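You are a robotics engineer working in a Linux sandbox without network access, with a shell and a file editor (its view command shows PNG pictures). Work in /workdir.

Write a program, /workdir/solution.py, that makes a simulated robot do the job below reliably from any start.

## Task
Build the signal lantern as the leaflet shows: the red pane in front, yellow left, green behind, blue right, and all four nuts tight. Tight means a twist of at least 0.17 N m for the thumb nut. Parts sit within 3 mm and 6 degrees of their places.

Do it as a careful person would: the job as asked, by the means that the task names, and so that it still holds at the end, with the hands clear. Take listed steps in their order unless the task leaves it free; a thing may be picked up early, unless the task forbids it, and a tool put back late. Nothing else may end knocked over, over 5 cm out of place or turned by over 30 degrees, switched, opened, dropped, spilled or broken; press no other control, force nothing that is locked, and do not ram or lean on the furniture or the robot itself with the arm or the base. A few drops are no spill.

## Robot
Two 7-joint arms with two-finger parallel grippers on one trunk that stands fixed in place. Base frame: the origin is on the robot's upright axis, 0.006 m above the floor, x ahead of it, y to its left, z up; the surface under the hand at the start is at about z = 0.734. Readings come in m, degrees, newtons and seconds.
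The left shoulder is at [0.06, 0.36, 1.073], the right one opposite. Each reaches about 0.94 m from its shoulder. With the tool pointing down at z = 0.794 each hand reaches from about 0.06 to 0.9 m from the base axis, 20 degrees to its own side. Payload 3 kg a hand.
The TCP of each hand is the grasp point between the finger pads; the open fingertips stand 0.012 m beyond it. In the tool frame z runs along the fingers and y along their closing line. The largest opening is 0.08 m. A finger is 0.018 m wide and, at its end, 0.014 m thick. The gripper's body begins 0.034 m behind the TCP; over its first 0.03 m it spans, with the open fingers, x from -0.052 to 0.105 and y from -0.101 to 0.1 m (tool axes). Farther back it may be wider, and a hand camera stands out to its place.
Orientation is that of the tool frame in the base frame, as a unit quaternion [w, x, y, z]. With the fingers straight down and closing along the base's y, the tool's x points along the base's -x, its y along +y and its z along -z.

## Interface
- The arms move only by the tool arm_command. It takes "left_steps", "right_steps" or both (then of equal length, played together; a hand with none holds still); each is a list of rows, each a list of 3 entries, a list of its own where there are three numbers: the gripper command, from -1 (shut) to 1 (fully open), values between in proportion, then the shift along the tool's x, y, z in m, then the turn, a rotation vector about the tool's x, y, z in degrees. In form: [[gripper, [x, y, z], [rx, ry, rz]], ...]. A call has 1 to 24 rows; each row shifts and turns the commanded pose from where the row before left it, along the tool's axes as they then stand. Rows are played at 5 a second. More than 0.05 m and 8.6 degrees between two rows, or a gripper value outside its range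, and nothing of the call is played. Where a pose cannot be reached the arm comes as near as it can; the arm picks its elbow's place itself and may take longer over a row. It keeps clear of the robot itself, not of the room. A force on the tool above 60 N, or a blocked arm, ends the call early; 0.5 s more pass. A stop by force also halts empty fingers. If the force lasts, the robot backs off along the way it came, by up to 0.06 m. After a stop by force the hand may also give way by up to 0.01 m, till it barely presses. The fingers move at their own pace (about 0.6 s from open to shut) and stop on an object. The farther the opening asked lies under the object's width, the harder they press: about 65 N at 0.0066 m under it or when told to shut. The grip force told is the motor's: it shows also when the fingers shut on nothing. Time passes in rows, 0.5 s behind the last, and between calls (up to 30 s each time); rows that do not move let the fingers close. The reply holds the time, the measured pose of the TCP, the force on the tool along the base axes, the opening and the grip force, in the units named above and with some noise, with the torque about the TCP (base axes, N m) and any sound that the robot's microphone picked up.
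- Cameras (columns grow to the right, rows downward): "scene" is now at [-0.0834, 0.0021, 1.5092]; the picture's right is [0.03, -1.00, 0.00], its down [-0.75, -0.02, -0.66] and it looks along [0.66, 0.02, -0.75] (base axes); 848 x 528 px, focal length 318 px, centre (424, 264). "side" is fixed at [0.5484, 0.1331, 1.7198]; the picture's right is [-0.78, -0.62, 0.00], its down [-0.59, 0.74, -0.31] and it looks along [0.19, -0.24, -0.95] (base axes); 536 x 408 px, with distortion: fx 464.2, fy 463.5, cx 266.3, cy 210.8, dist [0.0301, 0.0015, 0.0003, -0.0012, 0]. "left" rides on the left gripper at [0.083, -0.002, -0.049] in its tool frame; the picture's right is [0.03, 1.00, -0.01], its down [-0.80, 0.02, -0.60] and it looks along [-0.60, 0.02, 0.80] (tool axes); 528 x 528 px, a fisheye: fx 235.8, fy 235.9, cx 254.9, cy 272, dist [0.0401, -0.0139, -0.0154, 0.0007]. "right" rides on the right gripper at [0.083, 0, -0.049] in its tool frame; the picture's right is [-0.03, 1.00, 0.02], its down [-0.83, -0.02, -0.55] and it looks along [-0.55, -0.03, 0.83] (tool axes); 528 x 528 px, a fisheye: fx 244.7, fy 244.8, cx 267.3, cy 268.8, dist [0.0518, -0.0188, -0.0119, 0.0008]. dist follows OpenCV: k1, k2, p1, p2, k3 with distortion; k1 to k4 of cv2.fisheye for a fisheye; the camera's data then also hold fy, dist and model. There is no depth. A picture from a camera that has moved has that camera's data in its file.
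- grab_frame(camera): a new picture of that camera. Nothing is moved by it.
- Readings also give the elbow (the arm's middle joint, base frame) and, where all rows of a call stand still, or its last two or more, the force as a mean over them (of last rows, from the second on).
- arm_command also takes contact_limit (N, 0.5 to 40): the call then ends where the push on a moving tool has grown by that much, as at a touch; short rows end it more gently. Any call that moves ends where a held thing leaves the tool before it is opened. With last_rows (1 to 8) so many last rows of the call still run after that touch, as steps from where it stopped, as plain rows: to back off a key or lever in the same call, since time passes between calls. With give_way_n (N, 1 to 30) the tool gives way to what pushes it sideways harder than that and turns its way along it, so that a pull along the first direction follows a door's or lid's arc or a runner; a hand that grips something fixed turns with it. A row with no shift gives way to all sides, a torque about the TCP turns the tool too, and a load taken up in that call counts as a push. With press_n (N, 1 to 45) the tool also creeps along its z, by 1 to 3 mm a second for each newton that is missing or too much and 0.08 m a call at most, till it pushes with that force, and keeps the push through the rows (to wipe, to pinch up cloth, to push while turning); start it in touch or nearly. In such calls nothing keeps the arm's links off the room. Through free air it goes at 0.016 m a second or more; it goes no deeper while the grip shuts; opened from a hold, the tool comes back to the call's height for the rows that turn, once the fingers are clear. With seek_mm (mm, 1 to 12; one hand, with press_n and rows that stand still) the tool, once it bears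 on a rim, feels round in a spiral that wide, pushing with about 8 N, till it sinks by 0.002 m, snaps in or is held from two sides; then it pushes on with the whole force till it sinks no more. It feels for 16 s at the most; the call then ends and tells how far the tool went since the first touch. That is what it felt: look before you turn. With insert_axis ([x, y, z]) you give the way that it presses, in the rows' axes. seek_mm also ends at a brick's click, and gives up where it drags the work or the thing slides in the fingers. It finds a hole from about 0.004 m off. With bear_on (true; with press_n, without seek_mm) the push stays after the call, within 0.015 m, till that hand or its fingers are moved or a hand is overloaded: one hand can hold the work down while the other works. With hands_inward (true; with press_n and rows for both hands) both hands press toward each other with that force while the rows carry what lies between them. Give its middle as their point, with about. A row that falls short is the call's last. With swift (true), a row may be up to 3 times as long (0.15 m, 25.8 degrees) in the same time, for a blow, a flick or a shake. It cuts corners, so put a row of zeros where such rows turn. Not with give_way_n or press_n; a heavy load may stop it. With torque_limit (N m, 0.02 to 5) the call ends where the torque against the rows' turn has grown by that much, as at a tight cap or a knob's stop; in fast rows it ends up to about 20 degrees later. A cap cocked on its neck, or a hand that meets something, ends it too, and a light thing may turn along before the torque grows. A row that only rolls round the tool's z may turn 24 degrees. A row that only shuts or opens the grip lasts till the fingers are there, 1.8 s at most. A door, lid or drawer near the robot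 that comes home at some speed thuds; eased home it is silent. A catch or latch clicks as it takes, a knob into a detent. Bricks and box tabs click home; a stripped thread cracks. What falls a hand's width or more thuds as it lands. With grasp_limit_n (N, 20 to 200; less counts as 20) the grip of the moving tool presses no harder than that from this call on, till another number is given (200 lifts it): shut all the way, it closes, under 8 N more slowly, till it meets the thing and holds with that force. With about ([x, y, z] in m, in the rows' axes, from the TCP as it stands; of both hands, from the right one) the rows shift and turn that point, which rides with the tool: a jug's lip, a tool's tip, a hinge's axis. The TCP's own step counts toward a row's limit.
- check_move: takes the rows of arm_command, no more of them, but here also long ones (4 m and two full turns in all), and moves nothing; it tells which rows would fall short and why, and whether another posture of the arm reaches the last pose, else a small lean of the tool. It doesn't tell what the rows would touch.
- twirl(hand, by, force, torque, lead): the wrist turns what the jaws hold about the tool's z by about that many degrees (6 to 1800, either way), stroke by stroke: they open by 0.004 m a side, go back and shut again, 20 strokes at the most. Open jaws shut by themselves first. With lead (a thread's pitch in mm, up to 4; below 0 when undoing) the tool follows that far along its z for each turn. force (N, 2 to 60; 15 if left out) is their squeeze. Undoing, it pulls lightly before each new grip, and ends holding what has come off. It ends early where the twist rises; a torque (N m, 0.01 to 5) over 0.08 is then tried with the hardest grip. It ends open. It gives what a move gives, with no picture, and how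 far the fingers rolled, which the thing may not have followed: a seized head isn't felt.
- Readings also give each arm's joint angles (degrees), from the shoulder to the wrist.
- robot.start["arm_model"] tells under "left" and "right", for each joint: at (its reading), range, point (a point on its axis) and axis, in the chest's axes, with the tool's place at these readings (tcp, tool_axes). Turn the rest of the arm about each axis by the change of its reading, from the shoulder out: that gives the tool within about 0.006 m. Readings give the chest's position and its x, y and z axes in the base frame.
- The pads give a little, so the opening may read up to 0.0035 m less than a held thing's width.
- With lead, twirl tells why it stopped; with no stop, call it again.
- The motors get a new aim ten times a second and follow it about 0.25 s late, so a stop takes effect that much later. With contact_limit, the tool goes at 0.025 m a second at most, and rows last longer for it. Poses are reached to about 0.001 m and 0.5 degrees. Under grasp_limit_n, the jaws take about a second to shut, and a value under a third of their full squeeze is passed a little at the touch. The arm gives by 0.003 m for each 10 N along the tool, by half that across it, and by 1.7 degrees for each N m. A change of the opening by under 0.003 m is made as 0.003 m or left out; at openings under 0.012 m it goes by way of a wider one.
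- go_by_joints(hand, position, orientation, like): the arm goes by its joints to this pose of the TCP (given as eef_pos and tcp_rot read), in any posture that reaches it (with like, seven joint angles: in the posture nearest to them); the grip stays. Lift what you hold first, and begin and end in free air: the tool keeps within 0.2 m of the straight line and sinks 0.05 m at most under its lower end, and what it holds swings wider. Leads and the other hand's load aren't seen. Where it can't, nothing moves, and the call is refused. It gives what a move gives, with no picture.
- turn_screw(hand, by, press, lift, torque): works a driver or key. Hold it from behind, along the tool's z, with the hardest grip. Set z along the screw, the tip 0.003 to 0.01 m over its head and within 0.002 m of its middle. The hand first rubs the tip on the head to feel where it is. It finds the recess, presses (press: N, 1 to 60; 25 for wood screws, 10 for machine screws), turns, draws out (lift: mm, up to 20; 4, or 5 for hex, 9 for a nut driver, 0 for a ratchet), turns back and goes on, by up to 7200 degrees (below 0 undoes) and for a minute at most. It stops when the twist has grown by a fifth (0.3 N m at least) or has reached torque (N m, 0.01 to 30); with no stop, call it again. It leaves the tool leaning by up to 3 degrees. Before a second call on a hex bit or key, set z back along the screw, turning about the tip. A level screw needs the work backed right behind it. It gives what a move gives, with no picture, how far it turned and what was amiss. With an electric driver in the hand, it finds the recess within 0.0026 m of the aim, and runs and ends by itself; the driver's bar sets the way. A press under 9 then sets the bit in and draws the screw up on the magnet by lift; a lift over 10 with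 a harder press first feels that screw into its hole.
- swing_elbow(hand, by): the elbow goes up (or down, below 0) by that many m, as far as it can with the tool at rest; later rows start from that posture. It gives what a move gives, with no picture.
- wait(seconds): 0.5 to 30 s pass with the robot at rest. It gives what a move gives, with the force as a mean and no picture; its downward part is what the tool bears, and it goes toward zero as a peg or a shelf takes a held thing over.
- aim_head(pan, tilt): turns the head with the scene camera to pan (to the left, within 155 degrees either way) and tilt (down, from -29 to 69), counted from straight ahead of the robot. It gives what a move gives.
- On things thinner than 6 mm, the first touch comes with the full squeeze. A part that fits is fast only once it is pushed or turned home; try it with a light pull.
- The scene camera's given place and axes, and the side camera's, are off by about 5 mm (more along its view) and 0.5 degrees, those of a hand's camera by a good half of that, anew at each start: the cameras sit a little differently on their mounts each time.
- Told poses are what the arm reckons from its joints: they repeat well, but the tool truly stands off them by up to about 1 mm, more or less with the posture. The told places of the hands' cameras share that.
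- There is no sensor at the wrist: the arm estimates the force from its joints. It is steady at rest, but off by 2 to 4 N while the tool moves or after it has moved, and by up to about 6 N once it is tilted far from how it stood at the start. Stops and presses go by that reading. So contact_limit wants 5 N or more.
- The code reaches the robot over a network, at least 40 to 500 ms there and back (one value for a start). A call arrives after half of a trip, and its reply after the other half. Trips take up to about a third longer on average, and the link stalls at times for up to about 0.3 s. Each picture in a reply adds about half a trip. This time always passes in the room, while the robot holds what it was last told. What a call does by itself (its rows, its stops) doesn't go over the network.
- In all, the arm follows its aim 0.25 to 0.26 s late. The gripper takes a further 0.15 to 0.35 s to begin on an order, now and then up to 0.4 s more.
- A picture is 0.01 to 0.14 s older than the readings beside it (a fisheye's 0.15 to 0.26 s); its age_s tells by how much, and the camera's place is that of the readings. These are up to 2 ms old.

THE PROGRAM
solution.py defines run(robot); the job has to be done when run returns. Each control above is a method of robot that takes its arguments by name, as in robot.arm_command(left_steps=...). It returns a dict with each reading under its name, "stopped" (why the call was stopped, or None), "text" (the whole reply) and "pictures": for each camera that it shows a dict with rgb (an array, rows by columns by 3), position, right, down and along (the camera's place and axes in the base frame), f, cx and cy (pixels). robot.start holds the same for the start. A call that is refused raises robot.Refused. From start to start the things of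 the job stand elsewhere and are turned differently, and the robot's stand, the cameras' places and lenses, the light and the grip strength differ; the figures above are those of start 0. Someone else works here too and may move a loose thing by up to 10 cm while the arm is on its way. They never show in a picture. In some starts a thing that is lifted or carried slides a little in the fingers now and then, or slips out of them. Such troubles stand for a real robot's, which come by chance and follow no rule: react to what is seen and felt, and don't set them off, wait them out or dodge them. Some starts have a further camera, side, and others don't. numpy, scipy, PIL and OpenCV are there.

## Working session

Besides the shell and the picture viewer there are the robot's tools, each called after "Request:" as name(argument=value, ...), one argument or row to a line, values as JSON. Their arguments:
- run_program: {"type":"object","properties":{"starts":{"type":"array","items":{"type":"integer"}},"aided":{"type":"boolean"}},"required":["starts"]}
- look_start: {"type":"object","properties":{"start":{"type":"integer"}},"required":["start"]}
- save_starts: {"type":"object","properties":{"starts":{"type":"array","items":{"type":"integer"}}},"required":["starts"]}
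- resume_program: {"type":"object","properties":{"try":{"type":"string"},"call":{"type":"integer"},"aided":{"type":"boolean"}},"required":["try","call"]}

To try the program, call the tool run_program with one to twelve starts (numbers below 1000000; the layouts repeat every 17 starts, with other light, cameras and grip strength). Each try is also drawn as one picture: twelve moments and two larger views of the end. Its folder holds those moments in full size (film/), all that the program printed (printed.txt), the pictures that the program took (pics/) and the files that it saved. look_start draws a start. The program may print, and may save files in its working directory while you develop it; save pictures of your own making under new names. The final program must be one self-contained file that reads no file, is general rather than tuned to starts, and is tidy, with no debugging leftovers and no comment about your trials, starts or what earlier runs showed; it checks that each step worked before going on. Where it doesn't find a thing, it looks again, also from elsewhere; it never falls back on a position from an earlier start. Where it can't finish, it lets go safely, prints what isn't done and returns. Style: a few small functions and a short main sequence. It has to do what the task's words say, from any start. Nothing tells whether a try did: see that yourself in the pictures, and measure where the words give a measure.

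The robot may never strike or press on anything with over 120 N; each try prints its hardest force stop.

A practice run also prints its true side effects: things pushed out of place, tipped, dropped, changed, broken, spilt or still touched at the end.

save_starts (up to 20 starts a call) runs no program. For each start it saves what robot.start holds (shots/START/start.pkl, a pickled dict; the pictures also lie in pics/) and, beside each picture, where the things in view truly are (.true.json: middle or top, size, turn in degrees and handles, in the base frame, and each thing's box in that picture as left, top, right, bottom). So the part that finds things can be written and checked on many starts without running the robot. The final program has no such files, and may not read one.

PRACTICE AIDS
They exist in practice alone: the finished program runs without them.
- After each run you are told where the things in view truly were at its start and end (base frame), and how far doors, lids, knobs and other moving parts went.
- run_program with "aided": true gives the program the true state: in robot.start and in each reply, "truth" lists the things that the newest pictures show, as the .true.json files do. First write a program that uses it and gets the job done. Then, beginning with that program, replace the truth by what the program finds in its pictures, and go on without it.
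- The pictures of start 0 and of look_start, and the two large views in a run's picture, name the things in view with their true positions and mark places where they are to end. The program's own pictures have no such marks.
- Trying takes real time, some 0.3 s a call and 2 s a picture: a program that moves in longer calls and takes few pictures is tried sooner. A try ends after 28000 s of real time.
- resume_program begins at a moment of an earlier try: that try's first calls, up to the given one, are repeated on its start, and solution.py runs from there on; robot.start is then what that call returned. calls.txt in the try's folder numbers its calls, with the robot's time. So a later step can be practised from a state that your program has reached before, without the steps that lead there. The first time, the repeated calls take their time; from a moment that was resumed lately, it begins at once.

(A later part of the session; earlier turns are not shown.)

```bash
cd /workdir && cat src/50_bench.py src/60_steps.py
```

```text
# ---------------------------------------------------------------- the bench

class Bench:
    """The two hands and what is known of the things on the table."""

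    def __init__(self, robot):
        self.hands = [Hand(robot, "left"), Hand(robot, "right")]
        self.level, self.size = 0.74, MM  # first guesses; calibrate measures both
        self.base = self.rim = None
        self.loose, self.fixed, self.fitted = [], [], []  # fitted parts are posed in the base's frame

    def lantern(self):
        if self.base is None:
            return []
        return [self.base] + [part.at(self.base.pose @ part.pose) for part in self.fitted]

    def things(self, but=None):
        return [thing for thing in self.lantern() + self.loose + self.fixed if thing is not but]

    def model(self, name):
        kind = KINDS[name]
        return Thing(name, kind.shape, Pose(None, (0, 0, self.level + kind.floor * self.size)), self.size)

    def free_places(self, name):
        """The places on the base that still lack such a part."""
        places = [Pose(about_z(yaw), np.array(place) * self.size) for *place, yaw in KINDS[name].places]
        taken = [part.pose.p for part in self.fitted if part.name == name]
        return [place for place in places if all(norm(place.p - p) > 0.02 for p in taken)]

    def missing(self, name):
        """How many of those things should lie about but are not known."""
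        known = [thing.name for thing in self.loose + [hand.held for hand in self.hands if hand.held]]
        return (len(self.free_places(name)) if KINDS[name].places else 1) - known.count(name)

    def replace(self, old, new):
        self.loose = [thing for thing in self.loose if thing is not old]
        if (old or new).name == "base":
            self.base = new
        elif new:
            self.loose.insert(0, new)

    def room(self, points, others):
        """How far each point on the table is from its rim and from the other things."""
        inside = -(points[:, :2] @ self.rim[:, :2].T + self.rim[:, 2]).max(1)
        return np.min([inside, *(thing.distance(points + 5 * MM * UP) for thing in others)], axis=0)

    def other(self, hand):
        return self.hands[hand is self.hands[0]]

    def stand_by(self, hand, busy=()):
        """Takes an idle hand to where it watches the lantern, or farther off if a busy place is near."""
        pose = Pose(pointing_down(-hand.sign * 45), (0.45, hand.sign * 0.62, self.level + 0.3))
        if self.base and not hand.held and all(hand.sign * (p[1] - self.base.pose.p[1]) < 0.085 for p in busy):
            pose = Pose(pointing_down(-hand.sign * 80, 35), self.base.pose.p + (-0.05, hand.sign * 0.27, 0.24))
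        if norm(hand.pose.p - pose.p) > 0.02 or norm(turn_of(hand.pose.R.T @ pose.R)) > 5:
            hand.travel(pose, self.level + CRUISE * self.size)

    def bring(self, hand, pose):
        """Takes one hand to the pose, with the other out of the way."""
        self.stand_by(self.other(hand), (hand.pose.p, pose.p))
        hand.travel(hand.within_reach(pose), self.level + CRUISE * self.size)

    def look(self, hand):
        view, other = hand.look(), self.other(hand)
        view.screens.append(other.body(other.pose, other.opening))
        view.balance(self.level)
        return view

    def look_at(self, hand, point, yaw, pitch, slant, height):
        """A picture of the point, seen at slant degrees from the vertical, with the TCP at the height."""
        axes = pointing_down(yaw, pitch)
        camera = axes @ hand.camera
        back = (self.level + height + camera[2] - point[2]) * np.tan(np.radians(slant))
        place = point - about_z(yaw)[:, 0] * back - camera
        self.bring(hand, hand.within_reach(Pose(axes, (*place[:2], self.level + height)), 0.02))
        return self.look(hand)

    def overview(self, hand, attempt=0):
        """Pictures of that hand's half of the table; each attempt takes them from elsewhere."""
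        shift, yaw = ((0, 0), (0.13, 40), (-0.1, -25))[attempt % 3]
        return [self.look_at(hand, np.array([x + shift, hand.sign * y, self.level]), -hand.sign * yaw, -12, 0, 0.3)
                for x, y in ((0.61, 0.12), (0.56, 0.31))]

    def find(self, model, views, count=1, others=None, area=AREA, tile=0.03):
        """Up to count things like the model which the pictures show and which are not among the others."""
        kind = KINDS[model.name]
        others = self.things() if others is None else others
        solid = [other for other in others if not (kind.floor and "rack" in other.name)]
        likely = search(model, views, others, *area, kind.repeat, tile)[:4 + 3 * count]
        found = []
        for score, thing in sorted((rated(thing, shown, others) for _, thing, shown in likely), key=lambda r: -r[0]):
            middle = thing.point(kind.core.mean(0))[None]
            if all(other.distance(middle)[0] > 6 * MM for other in solid + found):
                DBG('cand', model.name, round(score, 2), thing.pose.p, round(yaw_of(thing.pose.R)), TRUTH(thing), level=2 if len(found) <= count and score > .5 else 9)
                if score > 0.6:
                    found.append(faced(thing, views)[0] if kind.mark else thing)
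        return found[:count]

    def find_base(self, views):
        """Each picture is fitted alone, as the table's height and the kit's size are not yet known."""
        fits = [refine(thing, [view], (), (6, 6, 12, 0.01, 0.01, 5), (6, 4, 2.5, 1.5, 1.5))
                for view in views for _, thing, _ in search(self.model("base"), [view], (), *AREA, 90)[:5]]
        base, score = max(fits, key=lambda entry: entry[1], default=(None, 0))
        if score < 0.65:
            raise Trouble("the base is not to be seen")
        return base

    def calibrate(self, first, views):
        """Measures the cameras' seats, the table's height and the kit's size on the base."""
        def unpack(x):
            base = Thing("base", first.shape, first.pose.moved(x[:3] * MM, x[3] * UP), first.size * (1 + x[4]))
            return base, {hand: Pose(turn(x[k + 3:k + 6]), x[k:k + 3] * MM) for hand, k in zip(self.hands, (5, 11))}

        def sightings(x):
            base, errors = unpack(x)
            return [(view.corrected(errors[hand]), base, ()) for hand in self.hands for view in views[hand]]

        base, x = first, None
        for hand in (None, *self.hands[::-1]):
            for yaw, pitch, slant in ((-30, 12, 40), (45, -22, 12), (90, 12, 40), (150, -5, 28)) if hand else ():
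                views[hand].append(self.look_at(hand, base.point(50 * UP), -hand.sign * yaw, pitch, slant, 0.18))
            x, edges = fit(sightings, [8, 8, 15, 5, 0.05] + [2, 2, 3, 0.3, 0.3, 0.3] * 2, (10, 7, 5, 3, 2, 1.5, 1.5), x)
            base, errors = unpack(x)
            self.level, self.size = base.pose.p[2], base.size
        base, lead = faced(base, [view for view, _, _ in sightings(x)])
        DBG('calib', x, base.pose.p * 1000, self.size * 127000, [round(agreement([e]), 2) for e in edges], lead, TRUTH(base))
        if agreement(edges) < 0.68 or lead < 0.2:
            raise Trouble("the pictures of the base do not agree")
        self.base = base
        for hand, error in errors.items():
            hand.camera_error = error

    def note_room(self, views):
        """Notes the table's rim and the leaflet, which is taken to lean back only a little."""
        self.rim = ConvexHull(largest_patch(views, "table", (0.1, -0.8), (1.1, 0.8), self.level)).equations
        x, y = largest_patch(views, "white", (0.7, -0.5), (1.05, 0.5), self.level).T
        columns = np.unique(y)
        slope, foot = stats.siegelslopes([x[y == column].min() for column in columns], columns)
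        pose = Pose(about_z(-np.degrees(np.arctan(slope))) @ turn((0, 15, 0)), (foot + slope * y.mean(), y.mean(), self.level))
        self.fixed = [Thing("leaflet", Shape().box(50, 0, 50, 240, 0, 290), pose)]
        DBG('leaflet', pose.p, yaw_of(pose.R))

    def note_parts(self, views):
        for name in KINDS:
            if name != "base" and self.missing(name) > 0:
                self.loose += self.find(self.model(name), views, self.missing(name))

    def survey(self, attempt):
        wide = {hand: self.overview(hand, attempt) for hand in self.hands}
        self.calibrate(self.find_base([views[0] for views in wide.values()]), {hand: wide[hand][:1] for hand in wide})
        views = [view.corrected(hand.camera_error) for hand in wide for view in wide[hand]]
        self.note_room(views)
        self.note_parts(views)


# ---------------------------------------------------------------- taking a part

def symmetric(goal, step):
    return [goal @ Pose(about_z(yaw)) for yaw in range(0, 360, step or 15)]


def open_width(part):
    return KINDS[part.name].width * part.size + 16 * MM


def grips(part):
    """(cost, tool pose in the part's frame) for the ways to hold the part."""
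    kind = KINDS[part.name]
    leans = (0, -3, 3, -6, 6) if part.name in GLASS else (0,)
    pitches = {"nut": (0,), "post": (0, -10, 10, -20, 20, -30, 30, -40, 40), "candle": (0, -10, 10, -20, 20, -30, -40)}
    for hold, yaw, pitch, lean in itertools.product(kind.holds, range(0, 360, kind.repeat or 15),
                                                    pitches.get(part.name, (0, -8, 8, -16, 16)), leans):
        yield abs(pitch) / 10 + abs(lean) / 2, Pose(pointing_down(yaw, pitch, lean), hold * part.size)


def effort(bench, hand, tool, opening, others):
    """What speaks against that pose of the tool; infinite if it is out of reach or blocked."""
    if not hand.reaches(tool) or not hand.reaches(tool.raised(0.03)):
        return np.inf
    body = hand.body(tool, opening)
    gap = body.gap([thing for thing in others if norm((thing.pose.p - tool.p)[:2]) < 0.27])
    if gap < 2 * MM or body.point(body.shape.frame)[:, 2].min() < bench.level:
        return np.inf
    return (hand.heading(tool)[1] / 120) ** 2 + max(0, 0.012 - gap) / 0.003 + max(0, 0.03 - hand.spare(tool)) / 0.015


def best_goal(bench, hand, part, grip, goals, others):
    """(effort, goal) for the easiest of the goals with the part held by that grip."""
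    options = [pose for goal in goals for pose in symmetric(goal, KINDS[part.name].same)]
    costs = [effort(bench, hand, pose @ grip, open_width(part) - 8 * MM, others) for pose in options]
    return min(costs), options[np.argmin(costs)]


def plan_grip(bench, part, goals):
    """The hand and grip that suit both the part's place and one of the goals, or None."""
    others = bench.things(but=part)
    options = sorted(((cost, hand, grip) for cost, grip in grips(part) for hand in bench.hands), key=lambda o: o[0])
    best, choice = np.inf, None
    for cost, hand, grip in options:
        if cost < best:
            cost += effort(bench, hand, part.pose @ grip, open_width(part), others)
        if cost < best - 0.3:
            cost += best_goal(bench, hand, part, grip, goals, others)[0]
            if cost < best:
                best, choice = cost, (hand, grip)
    return choice


def spot(bench, part, views):
    """The part where the pictures show it now, close to where it was last seen; else None."""
    others = bench.things(but=part)
    score, seen = rated(part, views, others)
    DBG('spot', part.name, score, (seen.pose.p - part.pose.p) * 1000, TRUTH(seen))
    if score > 0.8:
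        return seen
    near = bench.find(part.name, views, 1, others, part.pose.p[:2] + [[-0.02], [0.02]], 0.01)
    if not near:
        return None
    twins = symmetric(near[0].pose, KINDS[part.name].same)
    return part.at(min(twins, key=lambda pose: norm(turn_of(pose.R.T @ part.pose.R))))


def seat(held, x):
    """The held part shifted and turned in the tool's frame."""
    return held.at(Pose(turn(x[3:6]), x[:3] * MM) @ held.pose)


def seat_spread(held):
    return (3, 0.5, 3, 0.4, 4, 0.4) if held.name in ("post", *GLASS) else (3, 0.5, 3, 1, 4, 3)


def see_held(bench, hand):
    """Measures how the part sits in the hand; tells how well the picture bears that out."""
    view, held, others = bench.look(hand), hand.held, bench.things()
    x, edges = fit(lambda x: [(view, held.at(hand.pose @ seat(held, x).pose), others)], seat_spread(held), (6, 4, 2.5, 1.5, 1.5))
    hand.held = seat(held, x)
    DBG('held', held.name, x, agreement(edges), TRUTH(hand.load()))
    return agreement(edges)


def check_hold(hand):
    name, width = hand.held.name, KINDS[hand.held.name].width * hand.held.size
    if not 0.8 * width - MM < hand.opening < width + 4 * MM:
        hand.held = None
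        raise Trouble(f"the {name} is not in the {hand.side} hand")


def take(bench, part, hand, grip):
    """Grips the part and lifts it a little. If it has been moved, notes that and takes nothing."""
    DBG('take', part.name, hand.side, round(hand.heading(part.pose @ grip)[1]), 180 - tilt_of(grip.R), hand.spare(part.pose @ grip))
    hand.width = 0.08
    bench.bring(hand, (part.pose @ grip).raised(0.055))
    seen = spot(bench, part, [bench.look(hand)])
    bench.replace(part, seen)
    if seen is None or norm(seen.pose.p - part.pose.p) > 6 * MM:
        return False
    tool = seen.pose @ grip
    hand.jaws(open_width(part))
    hand.settle(tool.raised(0.027), 0.5 * MM)
    if not hand.feel(hand.aim.raised(-0.027), 0.025):
        raise Trouble(f"the fingers met something beside the {part.name}")
    hand.jaws(0, grasp_limit_n=200 if part.name == "base" else 40)
    hand.play(hand.pause(3))
    hand.held = part.at(hand.pose.inverse() @ seen.pose)
    bench.replace(seen, None)
    check_hold(hand)
    hand.feel(hand.aim.raised(0.028), 0.025, 35)
    check_hold(hand)
    see_held(bench, hand)
    return True


def release(hand):
    hand.jaws(open_width(hand.held) - 8 * MM)
    hand.held = None
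    hand.feel(hand.aim.raised(0.025), 0.025, 10)
    hand.go(hand.within_reach(hand.aim.raised(0.03)), speed=0.1)


def set_down(bench, hand, goals):
    """Stands the held part on the table at the easiest of the goals."""
    part = hand.held
    goal = best_goal(bench, hand, part, part.pose.inverse(), goals, bench.things())[1]
    tool = goal @ part.pose.inverse()
    bench.bring(hand, tool.raised(0.03))
    check_hold(hand)
    see_held(bench, hand)
    tool = goal @ hand.held.pose.inverse()
    hand.go(tool.raised(0.015), speed=0.05)
    hand.feel(tool.raised(-6 * MM), 0.008, 17 if part.name == "base" else 6)
    release(hand)
    bench.add(part.at(goal))
    return bench.things()[0]


def make_room(bench):
    """Moves the base to where both hands can work on it, unless it stands there already."""
    base = bench.base
    spots = np.concatenate([[base.pose.p], grid((0.44, -0.2), (0.72, 0.21), 0.01, bench.level).reshape(-1, 3)])
    rim = base.point([(i * PLATE, j * PLATE, 0) for i in (-1, -0.5, 0, 0.5, 1) for j in (-1, -0.5, 0, 0.5, 1)]) - base.pose.p
    room = bench.room((spots[:, None] + rim).reshape(-1, 3), bench.things(but=base)).reshape(len(spots), -1).min(1)
    spare = np.array([min(hand.spare(Pose(pointing_down(0), p + 0.24 * UP)) for hand in bench.hands) for p in spots]) - 0.07
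    way = norm(spots - base.pose.p)
    cost = (np.maximum(0.07 - room, 0) / 0.03) ** 2 + (np.maximum(0.04 - spare, 0) / 0.015) ** 2 + way / 0.2 + (way > 0) + 100 * (room < 0.012)
    best = np.argmin(cost)
    DBG('room', spots[best], room[[0, best]], spare[[0, best]], cost[[0, best]])
    if best:
        goals = [Pose(base.pose.R, spots[best])]
        hand, grip = plan_grip(bench, base, goals)
        take(bench, base, hand, grip)
        set_down(bench, hand, goals)
        bench.base = spot(bench, bench.base, [bench.look_at(hand, bench.base.point((0, 0, 50)), 0, 0, 30, 0.2)])


# ---------------------------------------------------------------- fitting a part

def sight(bench, hand):
    """Measures the held part against the lantern with the cameras of both hands."""
    own, second = bench.look(hand), bench.look(bench.other(hand))
    held, base = hand.held, bench.base

    def sightings(x):
        bench.base = base.at(base.pose.moved(x[6:9] * MM, x[9] * UP))
        if held:
            hand.held = seat(held, x)
        things = [*([hand.load()] if held else []), *bench.lantern()]
        return [(view, thing, [other for other in things + bench.loose if other is not thing])
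                for thing in things for view in (own, second.shifted(x[10:] * MM))
                if thing is things[0] or thing.name in ("base", "post", "roof")]

    x, edges = fit(sightings, [*seat_spread(held or base), 2, 2, 0.5, 1.5, 1, 1, 1], (6, 4, 2.5, 1.5, 1.5))
    DBG('sight', x.round(2), [round(agreement([e]), 2) for e in edges])
    DBG('     base', TRUTH(bench.base), '| held', held and TRUTH(hand.load()))
    return [own, second.shifted(x[10:] * MM)]


def see_play(bench, views):
    """Measures how the posts and the roof sit within their play."""
    things = bench.things() + [hand.load() for hand in bench.hands if hand.held]
    for index, part in enumerate(things[1:1 + len(bench.fitted)]):
        if part.name in ("post", "roof"):
            seen, score = refine(part, views, [thing for thing in things if thing is not part], (0.15, 0.15, 0.1, 0.01, 0.01, 1.5))
            bench.fitted[index] = part.at(bench.base.pose.inverse() @ seen.pose)
            DBG('     play', part.name, round(score, 2), bench.fitted[index].pose.p / bench.size, wrap(yaw_of(bench.fitted[index].pose.R), 90))


def between_posts(bench, place):
    """A pane's place, lined up with the grooves of its two posts."""
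    ends = []
    for end in place.outer(np.array([(-40, 0, 100), (40, 0, 100)]) * bench.size):
        post = min((part for part in bench.fitted if part.name == "post"), key=lambda part: norm(part.pose.p - end))
        ends.append(min(post.point(circle(9, 101, 4)), key=lambda groove: norm(groove - end)))
    way, middle = ends[1] - ends[0], (ends[0] + ends[1]) / 2
    return Pose(about_z(np.degrees(np.arctan2(way[1], way[0]))), (*middle[:2], place.p[2]))


def lower(hand, home, entry):
    """Lowers the hand by touch toward the height home; tells how much is missing."""
    for height, speed, limit in ((entry - 5 * MM, 0.005, 7), (3 * MM, 0.02, 10), (-3 * MM, 0.005, 7)):
        drop = hand.aim.p[2] - home - height
        if drop > 0 and not hand.feel(hand.aim.raised(-drop), speed, limit):
            break
    return hand.pose.p[2] - home


def insert(bench, hand, places, entry):
    part = hand.held
    goal = best_goal(bench, hand, part, part.pose.inverse(), [bench.base.pose @ p for p in places], bench.things())[1]
    place = bench.base.pose.inverse() @ goal

    def tool(height):
        exact = between_posts(bench, place) if part.name in GLASS else place
        return (bench.base.pose @ exact @ hand.held.pose.inverse()).raised(height * bench.size)

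    bench.bring(hand, tool(entry + 25))
    bench.stand_by(bench.other(hand))
    for height in (entry + 25, entry + 6):
        hand.go(tool(height), speed=0.05)
        check_hold(hand)
        views = sight(bench, hand)
        if part.name in GLASS:
            see_play(bench, views)
    hand.settle(tool(entry + 2))
    DBG('settled', (hand.pose.p - tool(entry + 2).p) * 1000, hand.force)
    left = lower(hand, tool(0).p[2], entry * bench.size)
    DBG('lowered', part.name, (hand.pose.p - tool(0).p) * 1000)
    if left > 1.5 * MM and part.name != "nut":
        sight(bench, hand)
        hand.play(hand.pause(3), press_n=8, seek_mm=2)
        hand.aim = hand.pose
        left = lower(hand, tool(0).p[2], entry * bench.size)
        DBG('lowered again', part.name, (hand.pose.p - tool(0).p) * 1000)
        if left > 1.5 * MM:
            raise Trouble("stuck")
    return place


def run(robot):
    bench = Bench(robot)
    bench.survey()
    make_room(bench)

    def at(x, y, z, yaw=0):
        return Pose(about_z(yaw), np.array([x, y, z]) * bench.size)

    def step(name, places, entry):
        for _ in range(4):
            parts = [t for t in bench.loose if t.name == name]
            if not parts:
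                bench.loose += bench.find(name, [view for hand in bench.hands for view in bench.overview(hand)])
                continue
            hand, grip = plan_grip(bench, parts[0], [bench.base.pose @ p for p in places])
            if take(bench, parts[0], hand, grip):
                break
        part = hand.held
        place = insert(bench, hand, places, entry)
        if name == "nut":
            sight(bench, hand)
            return place
        release(hand)
        bench.fitted.append(part.at(place))
        see_play(bench, sight(bench, hand))
        DBG('fitted', TRUTH(bench.lantern()[-1]))
        return place

    step("candle", [at(0, 0, PLATE_TOP)], RING_TOP - PLATE_TOP)
    places = [at(i * ROD, j * ROD, PLATE_TOP) for i, j in CORNERS]
    while places:
        done = step("post", places, STUD_TOP - PLATE_TOP)
        places = [p for p in places if norm(p.p - done.p) > 0.01]
    for name, x, y, yaw in (("yellow", -1, 0, 90), ("green", 0, 1, 0), ("red", 0, -1, 0), ("blue", 1, 0, 90)):
        step(name, [at(x * ROD, y * ROD, PLATE_TOP, yaw)], 101)
    step("roof", [at(0, 0, POST_TOP)], STUD_TOP - POST_TOP)
    step("nut", [at(i * ROD, j * ROD, ROOF_TOP) for i, j in CORNERS], STUD_TOP - ROOF_TOP)
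```

```bash
cd /workdir && cat dev/dbg.py dev/embed.py dev/d2.py dev/t12.py dev/m.py; cat tools_truth.py
```

```text
import pickle, time
np.set_printoptions(precision=3, suppress=True, linewidth=220)
_LOG = open('log.txt', 'w')
_STATE = {'n': 0, 'views': [], 'calls': 0, 'bench': None, 'robot': None, 'snaps': {}}
def DBG(*a, level=1):
    if level < 9:
        print('[%d]' % _STATE['calls'], *[round(float(v), 4) if isinstance(v, (float, np.floating)) else (np.array(v) if isinstance(v, list) else v) for v in a], file=_LOG, flush=True)
class _Spy:
    def __init__(s, robot): s._r = robot; s.start = robot.start; s.Refused = robot.Refused
    def __getattr__(s, name):
        f = getattr(s._r, name)
        def call(**kw):
            _STATE['calls'] += 1
            r = f(**kw)
            if name == 'grab_frame':
                _STATE['pic'] = r
                _STATE['truth'] = (r.get('truth') or []) + (_STATE.get('truth', []) if _STATE.get('last') == _STATE['calls'] - 1 else []); _STATE['last'] = _STATE['calls']
            else:
                side = kw.get('hand') or ('left' if 'left_steps' in kw else 'right')
                opts = {k: v for k, v in kw.items() if not k.endswith('steps')}
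                extra = [l for l in r['text'].split('\n') if not l.startswith(('t:', 'left_', 'right_', 'chest', 'head pan', 'left joints', 'right joints'))]
                if opts or extra or r['stopped']:
                    DBG('   .', name, side, opts, 'p', np.array(r[side + '_eef_pos']) * 1000, 'F', r[side + '_ft_force'], 'T', r[side + '_ft_torque'], 'w', r[side + '_opening'], r[side + '_grip_force'], ' | '.join(extra).replace('the force on the tool changed by as much as was asked; the commanded pose now lies on the row\'s line, as far along as the tool got', 'TOUCH'))
            return r
        return call
_look = Hand.look
def _spy_look(self):
    v = _look(self); r = _STATE['pic']; b = _STATE['bench']
    P = lambda p: (p.R, p.p)
    rec = dict(pic=r['pictures'][self.side], side=self.side, tool=P(self.pose), opening=self.opening, error=P(self.camera_error), truth=r.get('truth'),
               held=self.held and (self.held.name, P(self.held.pose)), call=_STATE['calls'])
    if b is not None:
        rec.update(level=b.level, size=b.size, base=b.base and P(b.base.pose), loose=[(t.name, P(t.pose)) for t in b.loose], racks=[(t.name, P(t.pose)) for t in b.racks],
                   fitted=[(t.name, P(t.pose)) for t in b.fitted], hands=[dict(error=P(h.camera_error), camera=h.camera, width=h.width, aim=P(h.aim), held=h.held and (h.held.name, P(h.held.pose))) for h in b.hands])
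    rec['pic'] = {k: x for k, x in rec['pic'].items() if k != 'rgb'}
    rec['png'] = cv2.imencode('.png', r['pictures'][self.side]['rgb'])[1]
    pickle.dump(rec, open('v%04d.pkl' % _STATE['calls'], 'wb'))
    return v
Hand.look = _spy_look
_init = Bench.__init__
def _spy_init(self, robot):
    _init(self, robot if isinstance(robot, _Spy) else _Spy(robot)); _STATE['bench'] = self
Bench.__init__ = _spy_init
def TRUTH(thing):
    T = _STATE.get('truth') or []
    c = thing.point((0, 0, {'base': 64, 'roof': 36.15, 'candle': 26.45, 'post': 50.5, 'nut': 7.15}.get(thing.name, 49.5)))
    T = sorted([t for t in T if thing.name in t['name'] and 'rack' not in t['name']], key=lambda t: norm(c - t['centre']))
    return 'vs truth %s yaw %.1f/%s tilt %.1f/%s' % (((c - T[0]['centre']) * 1000).round(1), yaw_of(thing.pose.R), T[0]['yaw'], tilt_of(thing.pose.R), T[0]['tilt']) if T else ''
import sys,pickle,base64,glob
run,call=sys.argv[1],int(sys.argv[2])
f=max(f for f in glob.glob(f'/workdir/runs/{run}/v*.pkl') if int(f[-8:-4])<=call)
r=pickle.load(open(f,'rb'))
for k in ('pic','png','truth'): r.pop(k)
print('_REC=%r'%base64.b64encode(pickle.dumps(r)))
print('''
def RESTORE(robot):
    import base64
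    r=pickle.loads(base64.b64decode(_REC)); s=r['size']; robot=_Spy(robot)
    mk=lambda n,p:Thing(n,KINDS[n].shape if n in KINDS else RACKS[n],Pose(*p),s)
    b=Bench.__new__(Bench); b.level,b.size=r['level'],s; b.base=r['base'] and mk('base',r['base'])
    b.loose,b.racks,b.fitted=([mk(*x) for x in r[k]] for k in ('loose','racks','fitted'))
    b.rim=np.array([[-1,0,.3],[1,0,-1.1],[0,1,-.6],[0,-1,-.6]]); b.hands=[]
    b.__dict__.update(r.get('more',{}))
    now=robot.wait(seconds=0.5)
    for side,h in zip(('left','right'),r['hands']):
        H=Hand.__new__(Hand); H.robot,H.side,H.sign=robot,side,1 if side=='left' else -1
        H.shoulder=np.array([.06,.36*H.sign,1.073]); H.read(now); H.aim=H.pose; H.width=h['width']
        H.camera_error=Pose(*h['error']); H.camera=h['camera']; H.held=h['held'] and mk(*h['held']); b.hands.append(H)
    _STATE['bench']=b
    return b
''')
import sys, pickle, glob, time
sys.path.insert(0,"/workdir")
for _f in sorted(glob.glob('/workdir/src/*.py')): exec(compile(open(_f).read(),_f,'exec'))
np.set_printoptions(precision=2,suppress=True,linewidth=200)
exec(open('/workdir/dev/show.py').read())
from tools_truth import truth
def DBG(*a,level=1):
    if level<9: print(*[round(float(v),3) if isinstance(v,(float,np.floating)) else v for v in a])
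def TRUTH(t): return ''
def load(f):
    r=pickle.load(open(f,'rb')); p=dict(r['pic']); p['rgb']=cv2.imdecode(r['png'],1)
    v=View(p); v.tool=Pose(*r['tool']); v.screens=[Thing('hand',gripper_shape(r['opening']/MM),v.tool)]
    v=v.corrected(Pose(*r['error'])); v.balance(r.get('level',.74)); v.rec=r
    s=r.get('size',MM); mk=lambda n,p:Thing(n,KINDS[n].shape,Pose(*p),s)
    v.base=mk('base',r['base']) if r.get('base') else None
    v.loose=[mk(*x) for x in r.get('loose',[])]; v.racks=[mk(*x) for x in r.get('racks',[])]
    v.fitted=[(lambda t:t.at(v.base.pose@t.pose))(mk(*x)) for x in r.get('fitted',[])] if v.base else []
    v.held=(lambda t:t.at(v.tool@t.pose))(mk(*r['held'])) if r['held'] else None
    v.things=[t for t in [v.base,*v.fitted,*v.loose,v.held] if t]
    return v
def views(run): return {int(f[-8:-4]):f for f in sorted(glob.glob(f'/workdir/runs/{run}/v*.pkl'))}
def rot_of(q): return Rotation.from_quat([q[1], q[2], q[3], q[0]]).as_matrix()
def mkview(p,w=80):
    v=View(p); v.tool=Pose(rot_of(p['q']),p['p']); v.screens=[Thing('hand',gripper_shape(w),v.tool)]; return v
exec(open('/workdir/dev/d2.py').read())
LOG=[]
def DBG(*a,level=1):
    if level<9: LOG.append(a)
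ims=[]
for f in sorted(glob.glob('runs/007_start*/pics.pkl'))[int(sys.argv[1])::2]:
    s=int(f.split('start')[1].split('/')[0]); P=pickle.load(open(f,'rb')); T=truth(s%17); t0=time.time(); LOG.clear()
    b=[t for t in T if 'base' in t['name']][0]; z=b['foot_top_z'][0]
    V=[mkview(p) for k,p in P.items() if k!='scene']
    for v in V: v.balance(z)
    B=Bench.__new__(Bench); B.level,B.size=z,b['size'][0]/127; B.hands=[]; B.loose=[];B.fixed=[];B.fitted=[]
    B.base=B.model('base').at(Pose(about_z(b['yaw']),(*b['centre'][:2],z)))
    known=[B.base]+[B.model('roof').at(Pose(about_z(t['yaw']),(*t['centre'][:2],z))) for t in T if 'roof' in t['name']]
    for k in (0,2):
        E=lambda x:Pose(turn(x[3:]),x[:3]*MM)
        x,_=fit(lambda x:[(v.corrected(E(x)),t,()) for v in V[k:k+2] for t in known],[2,2,3,.3,.3,.3]); V[k:k+2]=[v.corrected(E(x)) for v in V[k:k+2]]
    B.note_room(V); B.note_parts(V); out=[]
    for n,k in KINDS.items():
        tr=[t for t in T if n in t['name'] and ('rack' in t['name'])==('rack' in n)]; F=[t for t in B.loose if t.name==n]
        if n=='base': continue
        sc=[a[2] for a in LOG if a[0]=='cand' and a[1]==n]; N=len(k.places) or 1
        err=max([min([norm(t.pose.p[:2]-q['centre'][:2]) for t in F],default=1) for q in tr],default=0)*1000
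        out.append('%s %s/%s%s'%(n.replace(' rack','R'),sc[N-1] if len(sc)>=N else 'X',sc[N] if len(sc)>N else '-',' ERR%.0f'%err if err>4 else ''))
    print(s,' '.join(out),'%.0fs'%(time.time()-t0),flush=True)
    l=B.fixed[0]; l=Thing('l',Shape(5).box(1,0,1,240,0,290,STEEL),l.pose)
    ims.append(overlay(V[0],B.things()[:-1]+[l],500,centre=(230,250),half=210))
mont(ims,3,'/workdir/pics/a%s.png'%sys.argv[1])
# montage: run call call ... [-o overlay] [-z name zoom]
exec(open('/workdir/dev/d2.py').read())
a=sys.argv[1:]; F=views(a[0]); dots='-o' in a; z=a[a.index('-z')+1] if '-z' in a else None
n=int(a[a.index('-n')+1][1:]) if '-n' in a else 528
ks=[int(x) for x in a[1:] if x.isdigit()]; ims=[]
ks=[max(k for k in F if k<=x) for x in ks]
for k in ks:
    v=load(F[k])
    if z:
        T=[v.held] if z=='held' else ([v.base,*v.fitted] if z=='lantern' else sorted([t for t in v.things if t.name==z],key=lambda t:norm(t.pose.p[:2]-v.tool.p[:2]))[:1])
        ims.append(overlay(v,T,n,[t for t in v.things+v.racks if t not in T],dots=dots))
    else: ims.append(overlay(v,v.things,n,v.racks,centre=(264,264),half=264,dots=dots,gamma=.9))
mont(ims,min(len(ims),3) if len(ims)!=4 else 2,labels=ks)
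import json,glob
def truth(s):
    out={}
    for f in glob.glob(f'/workdir/shots/{s}/pics/*.true.json'):
        for t in json.load(open(f))['things']:
            t=dict(t); t.pop('box',None)
            out[(t['name'],tuple(t.get('centre',[0])))]=t
    return [out[k] for k in sorted(out)]
```

```bash
cd /workdir && sed -i 's/points = grid(low, high, 6 \* MM, level)/points = grid(low, high, 8 * MM, level)/' src/30_parts.py && nproc && (python3 dev/t12.py 0 & python3 dev/t12.py 1; wait); cat dev/show.py
```

```text
2
102 roof 1.0/- yellow 0.63/0.5 green 0.77/- red 0.74/0.5 blue 0.88/0.59 paneR 0.85/0.6 postR 0.76/- post 0.77/- candle 0.93/0.56 nut 0.87/- 67s
104 roof 0.99/- yellow 0.8/0.55 green 0.74/- red 0.83/0.58 blue 0.8/- paneR 0.97/0.61 postR 0.78/- post 0.71/- candle 0.94/0.76 nut 0.9/- 90s
105 roof 0.99/- yellow 0.73/- green 0.76/- red 0.87/- blue 0.84/- paneR 0.96/0.63 postR 0.79/- post 0.81/- candle 0.95/0.55 nut 0.86/- 66s
106 roof 1.0/- yellow 0.77/- green 0.83/- red 0.76/- blue 0.84/- paneR 0.92/0.65 postR 0.79/0.78 post 0.69/0.51 candle 0.95/- nut 0.91/0.55 77s
107 roof 0.99/- yellow 0.79/- green 0.71/- ERR4 red 0.89/0.56 blue 0.85/- paneR 0.79/0.52 postR 0.77/0.73 post 0.73/0.52 candle 0.95/0.68 nut 0.73/- 78s
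108 roof 1.0/- yellow 0.71/- green 0.78/- red 0.84/- blue 0.74/- paneR 0.93/0.72 postR 0.8/0.58 post 0.8/- candle 0.99/- nut 0.84/- 93s
110 roof 0.99/- yellow 0.65/- green 0.8/0.59 red 0.83/0.52 blue 0.81/0.53 paneR 0.96/0.56 postR 0.74/- post 0.7/- candle 0.93/0.6 nut 0.72/- 89s
113 roof 0.99/- yellow 0.73/0.52 green 0.79/- red 0.83/- blue 0.81/- paneR 0.9/0.59 postR 0.79/- post 0.75/0.5 candle 0.93/0.62 nut 0.81/- 58s
114 roof 0.99/- yellow 0.71/0.54 green 0.73/- red 0.85/0.52 blue 0.81/0.54 paneR 0.93/0.68 postR 0.83/0.75 post 0.78/- candle 0.9/0.61 nut 0.87/- 70s
115 roof 1.0/- yellow 0.72/0.57 green 0.83/- red 0.81/- blue 0.89/0.61 paneR 0.96/- postR 0.72/- post 0.79/- candle 0.94/0.52 nut 0.74/- 68s
116 roof 0.99/- yellow 0.67/- green 0.79/- red 0.65/- blue 0.73/- paneR 0.94/0.57 postR 0.77/- post 0.71/- candle 0.94/0.51 nut 0.83/- 62s
117 roof 1.0/- yellow 0.78/- green 0.81/- red 0.84/- blue 0.83/- paneR 0.97/- postR 0.76/- post 0.77/- candle 0.9/0.58 nut 0.87/- 52s
def mont(ims,cols,path='/workdir/pics/a.png',labels=None):
    ims=[np.ascontiguousarray(np.clip(i if i.ndim==3 else np.dstack([i]*3),0,255)).astype(np.uint8) for i in ims]
    if labels:
        for i,l in zip(ims,labels): cv2.putText(i,str(l),(4,16),0,.55,(255,0,255),1,cv2.LINE_AA)
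    while len(ims)%cols: ims.append(ims[0]*0)
    m=np.vstack([np.hstack(ims[i:i+cols]) for i in range(0,len(ims),cols)])
    cv2.imwrite(path,m[...,::-1])
def overlay(view,things,n=600,others=(),centre=None,half=None,gamma=.75,dots=True):
    pts=[];good=[]
    for t in things:
        e=Edges(view,t,[o for o in [*things,*others] if o is not t],2.5); pts.append(view.pixels(t.point(e.local))); good.append((e.strength>6)&(np.abs(e.offset)<1))
    pts=np.vstack(pts) if pts else np.zeros((0,2)); good=np.concatenate(good) if good else []
    if centre is None: c=(pts.min(0)+pts.max(0))/2 if len(pts) else np.array([264,264.])
    else: c=view.pixels(np.array(centre,float)) if len(centre)==3 else np.array(centre,float)
    if half is None: half=(pts.max(0)-pts.min(0)).max()/2+10 if len(pts) else 264
    k=n/2/half; M=np.array([[k,0,n/2-k*c[0]],[0,k,n/2-k*c[1]]])
    im=np.ascontiguousarray((255*(np.clip(cv2.warpAffine(view.rgb,M,(n,n),flags=cv2.INTER_CUBIC),0,255)/255)**gamma).astype(np.uint8))
    if dots:
      for q,g in zip(pts,good):
        q=((q-c)*k+n/2)*16; cv2.circle(im,(int(q[0]),int(q[1])),16,(0,255,255) if g else (255,0,255),-1,cv2.LINE_AA,4)
    return im
def ortho(view,c,half,res,yaw=0):
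    g=np.arange(-half,half+1e-9,res); R=about_z(yaw)
    X=np.array(c)+g[None,:,None]*R[:,0]-g[:,None,None]*R[:,1]
    return view.colours(view.pixels(X),how=cv2.INTER_CUBIC)
def fit_shape(sightings, spread, reaches=(5,3,2,1.5,1.5), start=None):
    """like fit, but the shape may depend on x"""
    spread=np.asarray(spread,float); x=np.zeros(len(spread)) if start is None else np.array(start,float)
    for reach in reaches:
        S=sightings(x); edges=[Edges(*s,reach) for s in S]; idx=[]; eyes=[]; cnt=[]
        for e,(v,t,_) in zip(edges,S):
            eye=t.local(v.pose.p); loc=t.shape.outline(eye)[0]; eyes.append(eye); cnt.append(len(loc))
            idx.append(np.array([np.argmin(((loc-q)**2).sum(1)) for q in e.local],int))
        def misses(val):
            out=[]
            for e,(v,t,_),i,eye,c in zip(edges,sightings(val),idx,eyes,cnt):
                loc=t.shape.outline(eye)[0]; assert len(loc)==c
                out.append(((v.pixels(t.point(loc[i]))-e.found)*e.normal).sum(1))
            return np.concatenate(out)
        now=misses(x); J=np.column_stack([(misses(x+1e-6*s)-now)/1e-6 for s in np.diag(spread)])
        trust=np.concatenate([e.weight for e in edges]); ch=np.zeros(len(x))
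        for width in np.geomspace(reach,.3*reach,8):
            w=trust/(1+((now+J@ch)/width)**2)**2; W=J.T*w
            ch=-np.linalg.solve(W@J+np.eye(len(x)),W@now+x/spread)
        x=x+ch*spread
    return x,[Edges(*s,2.5) for s in sightings(x)]
```

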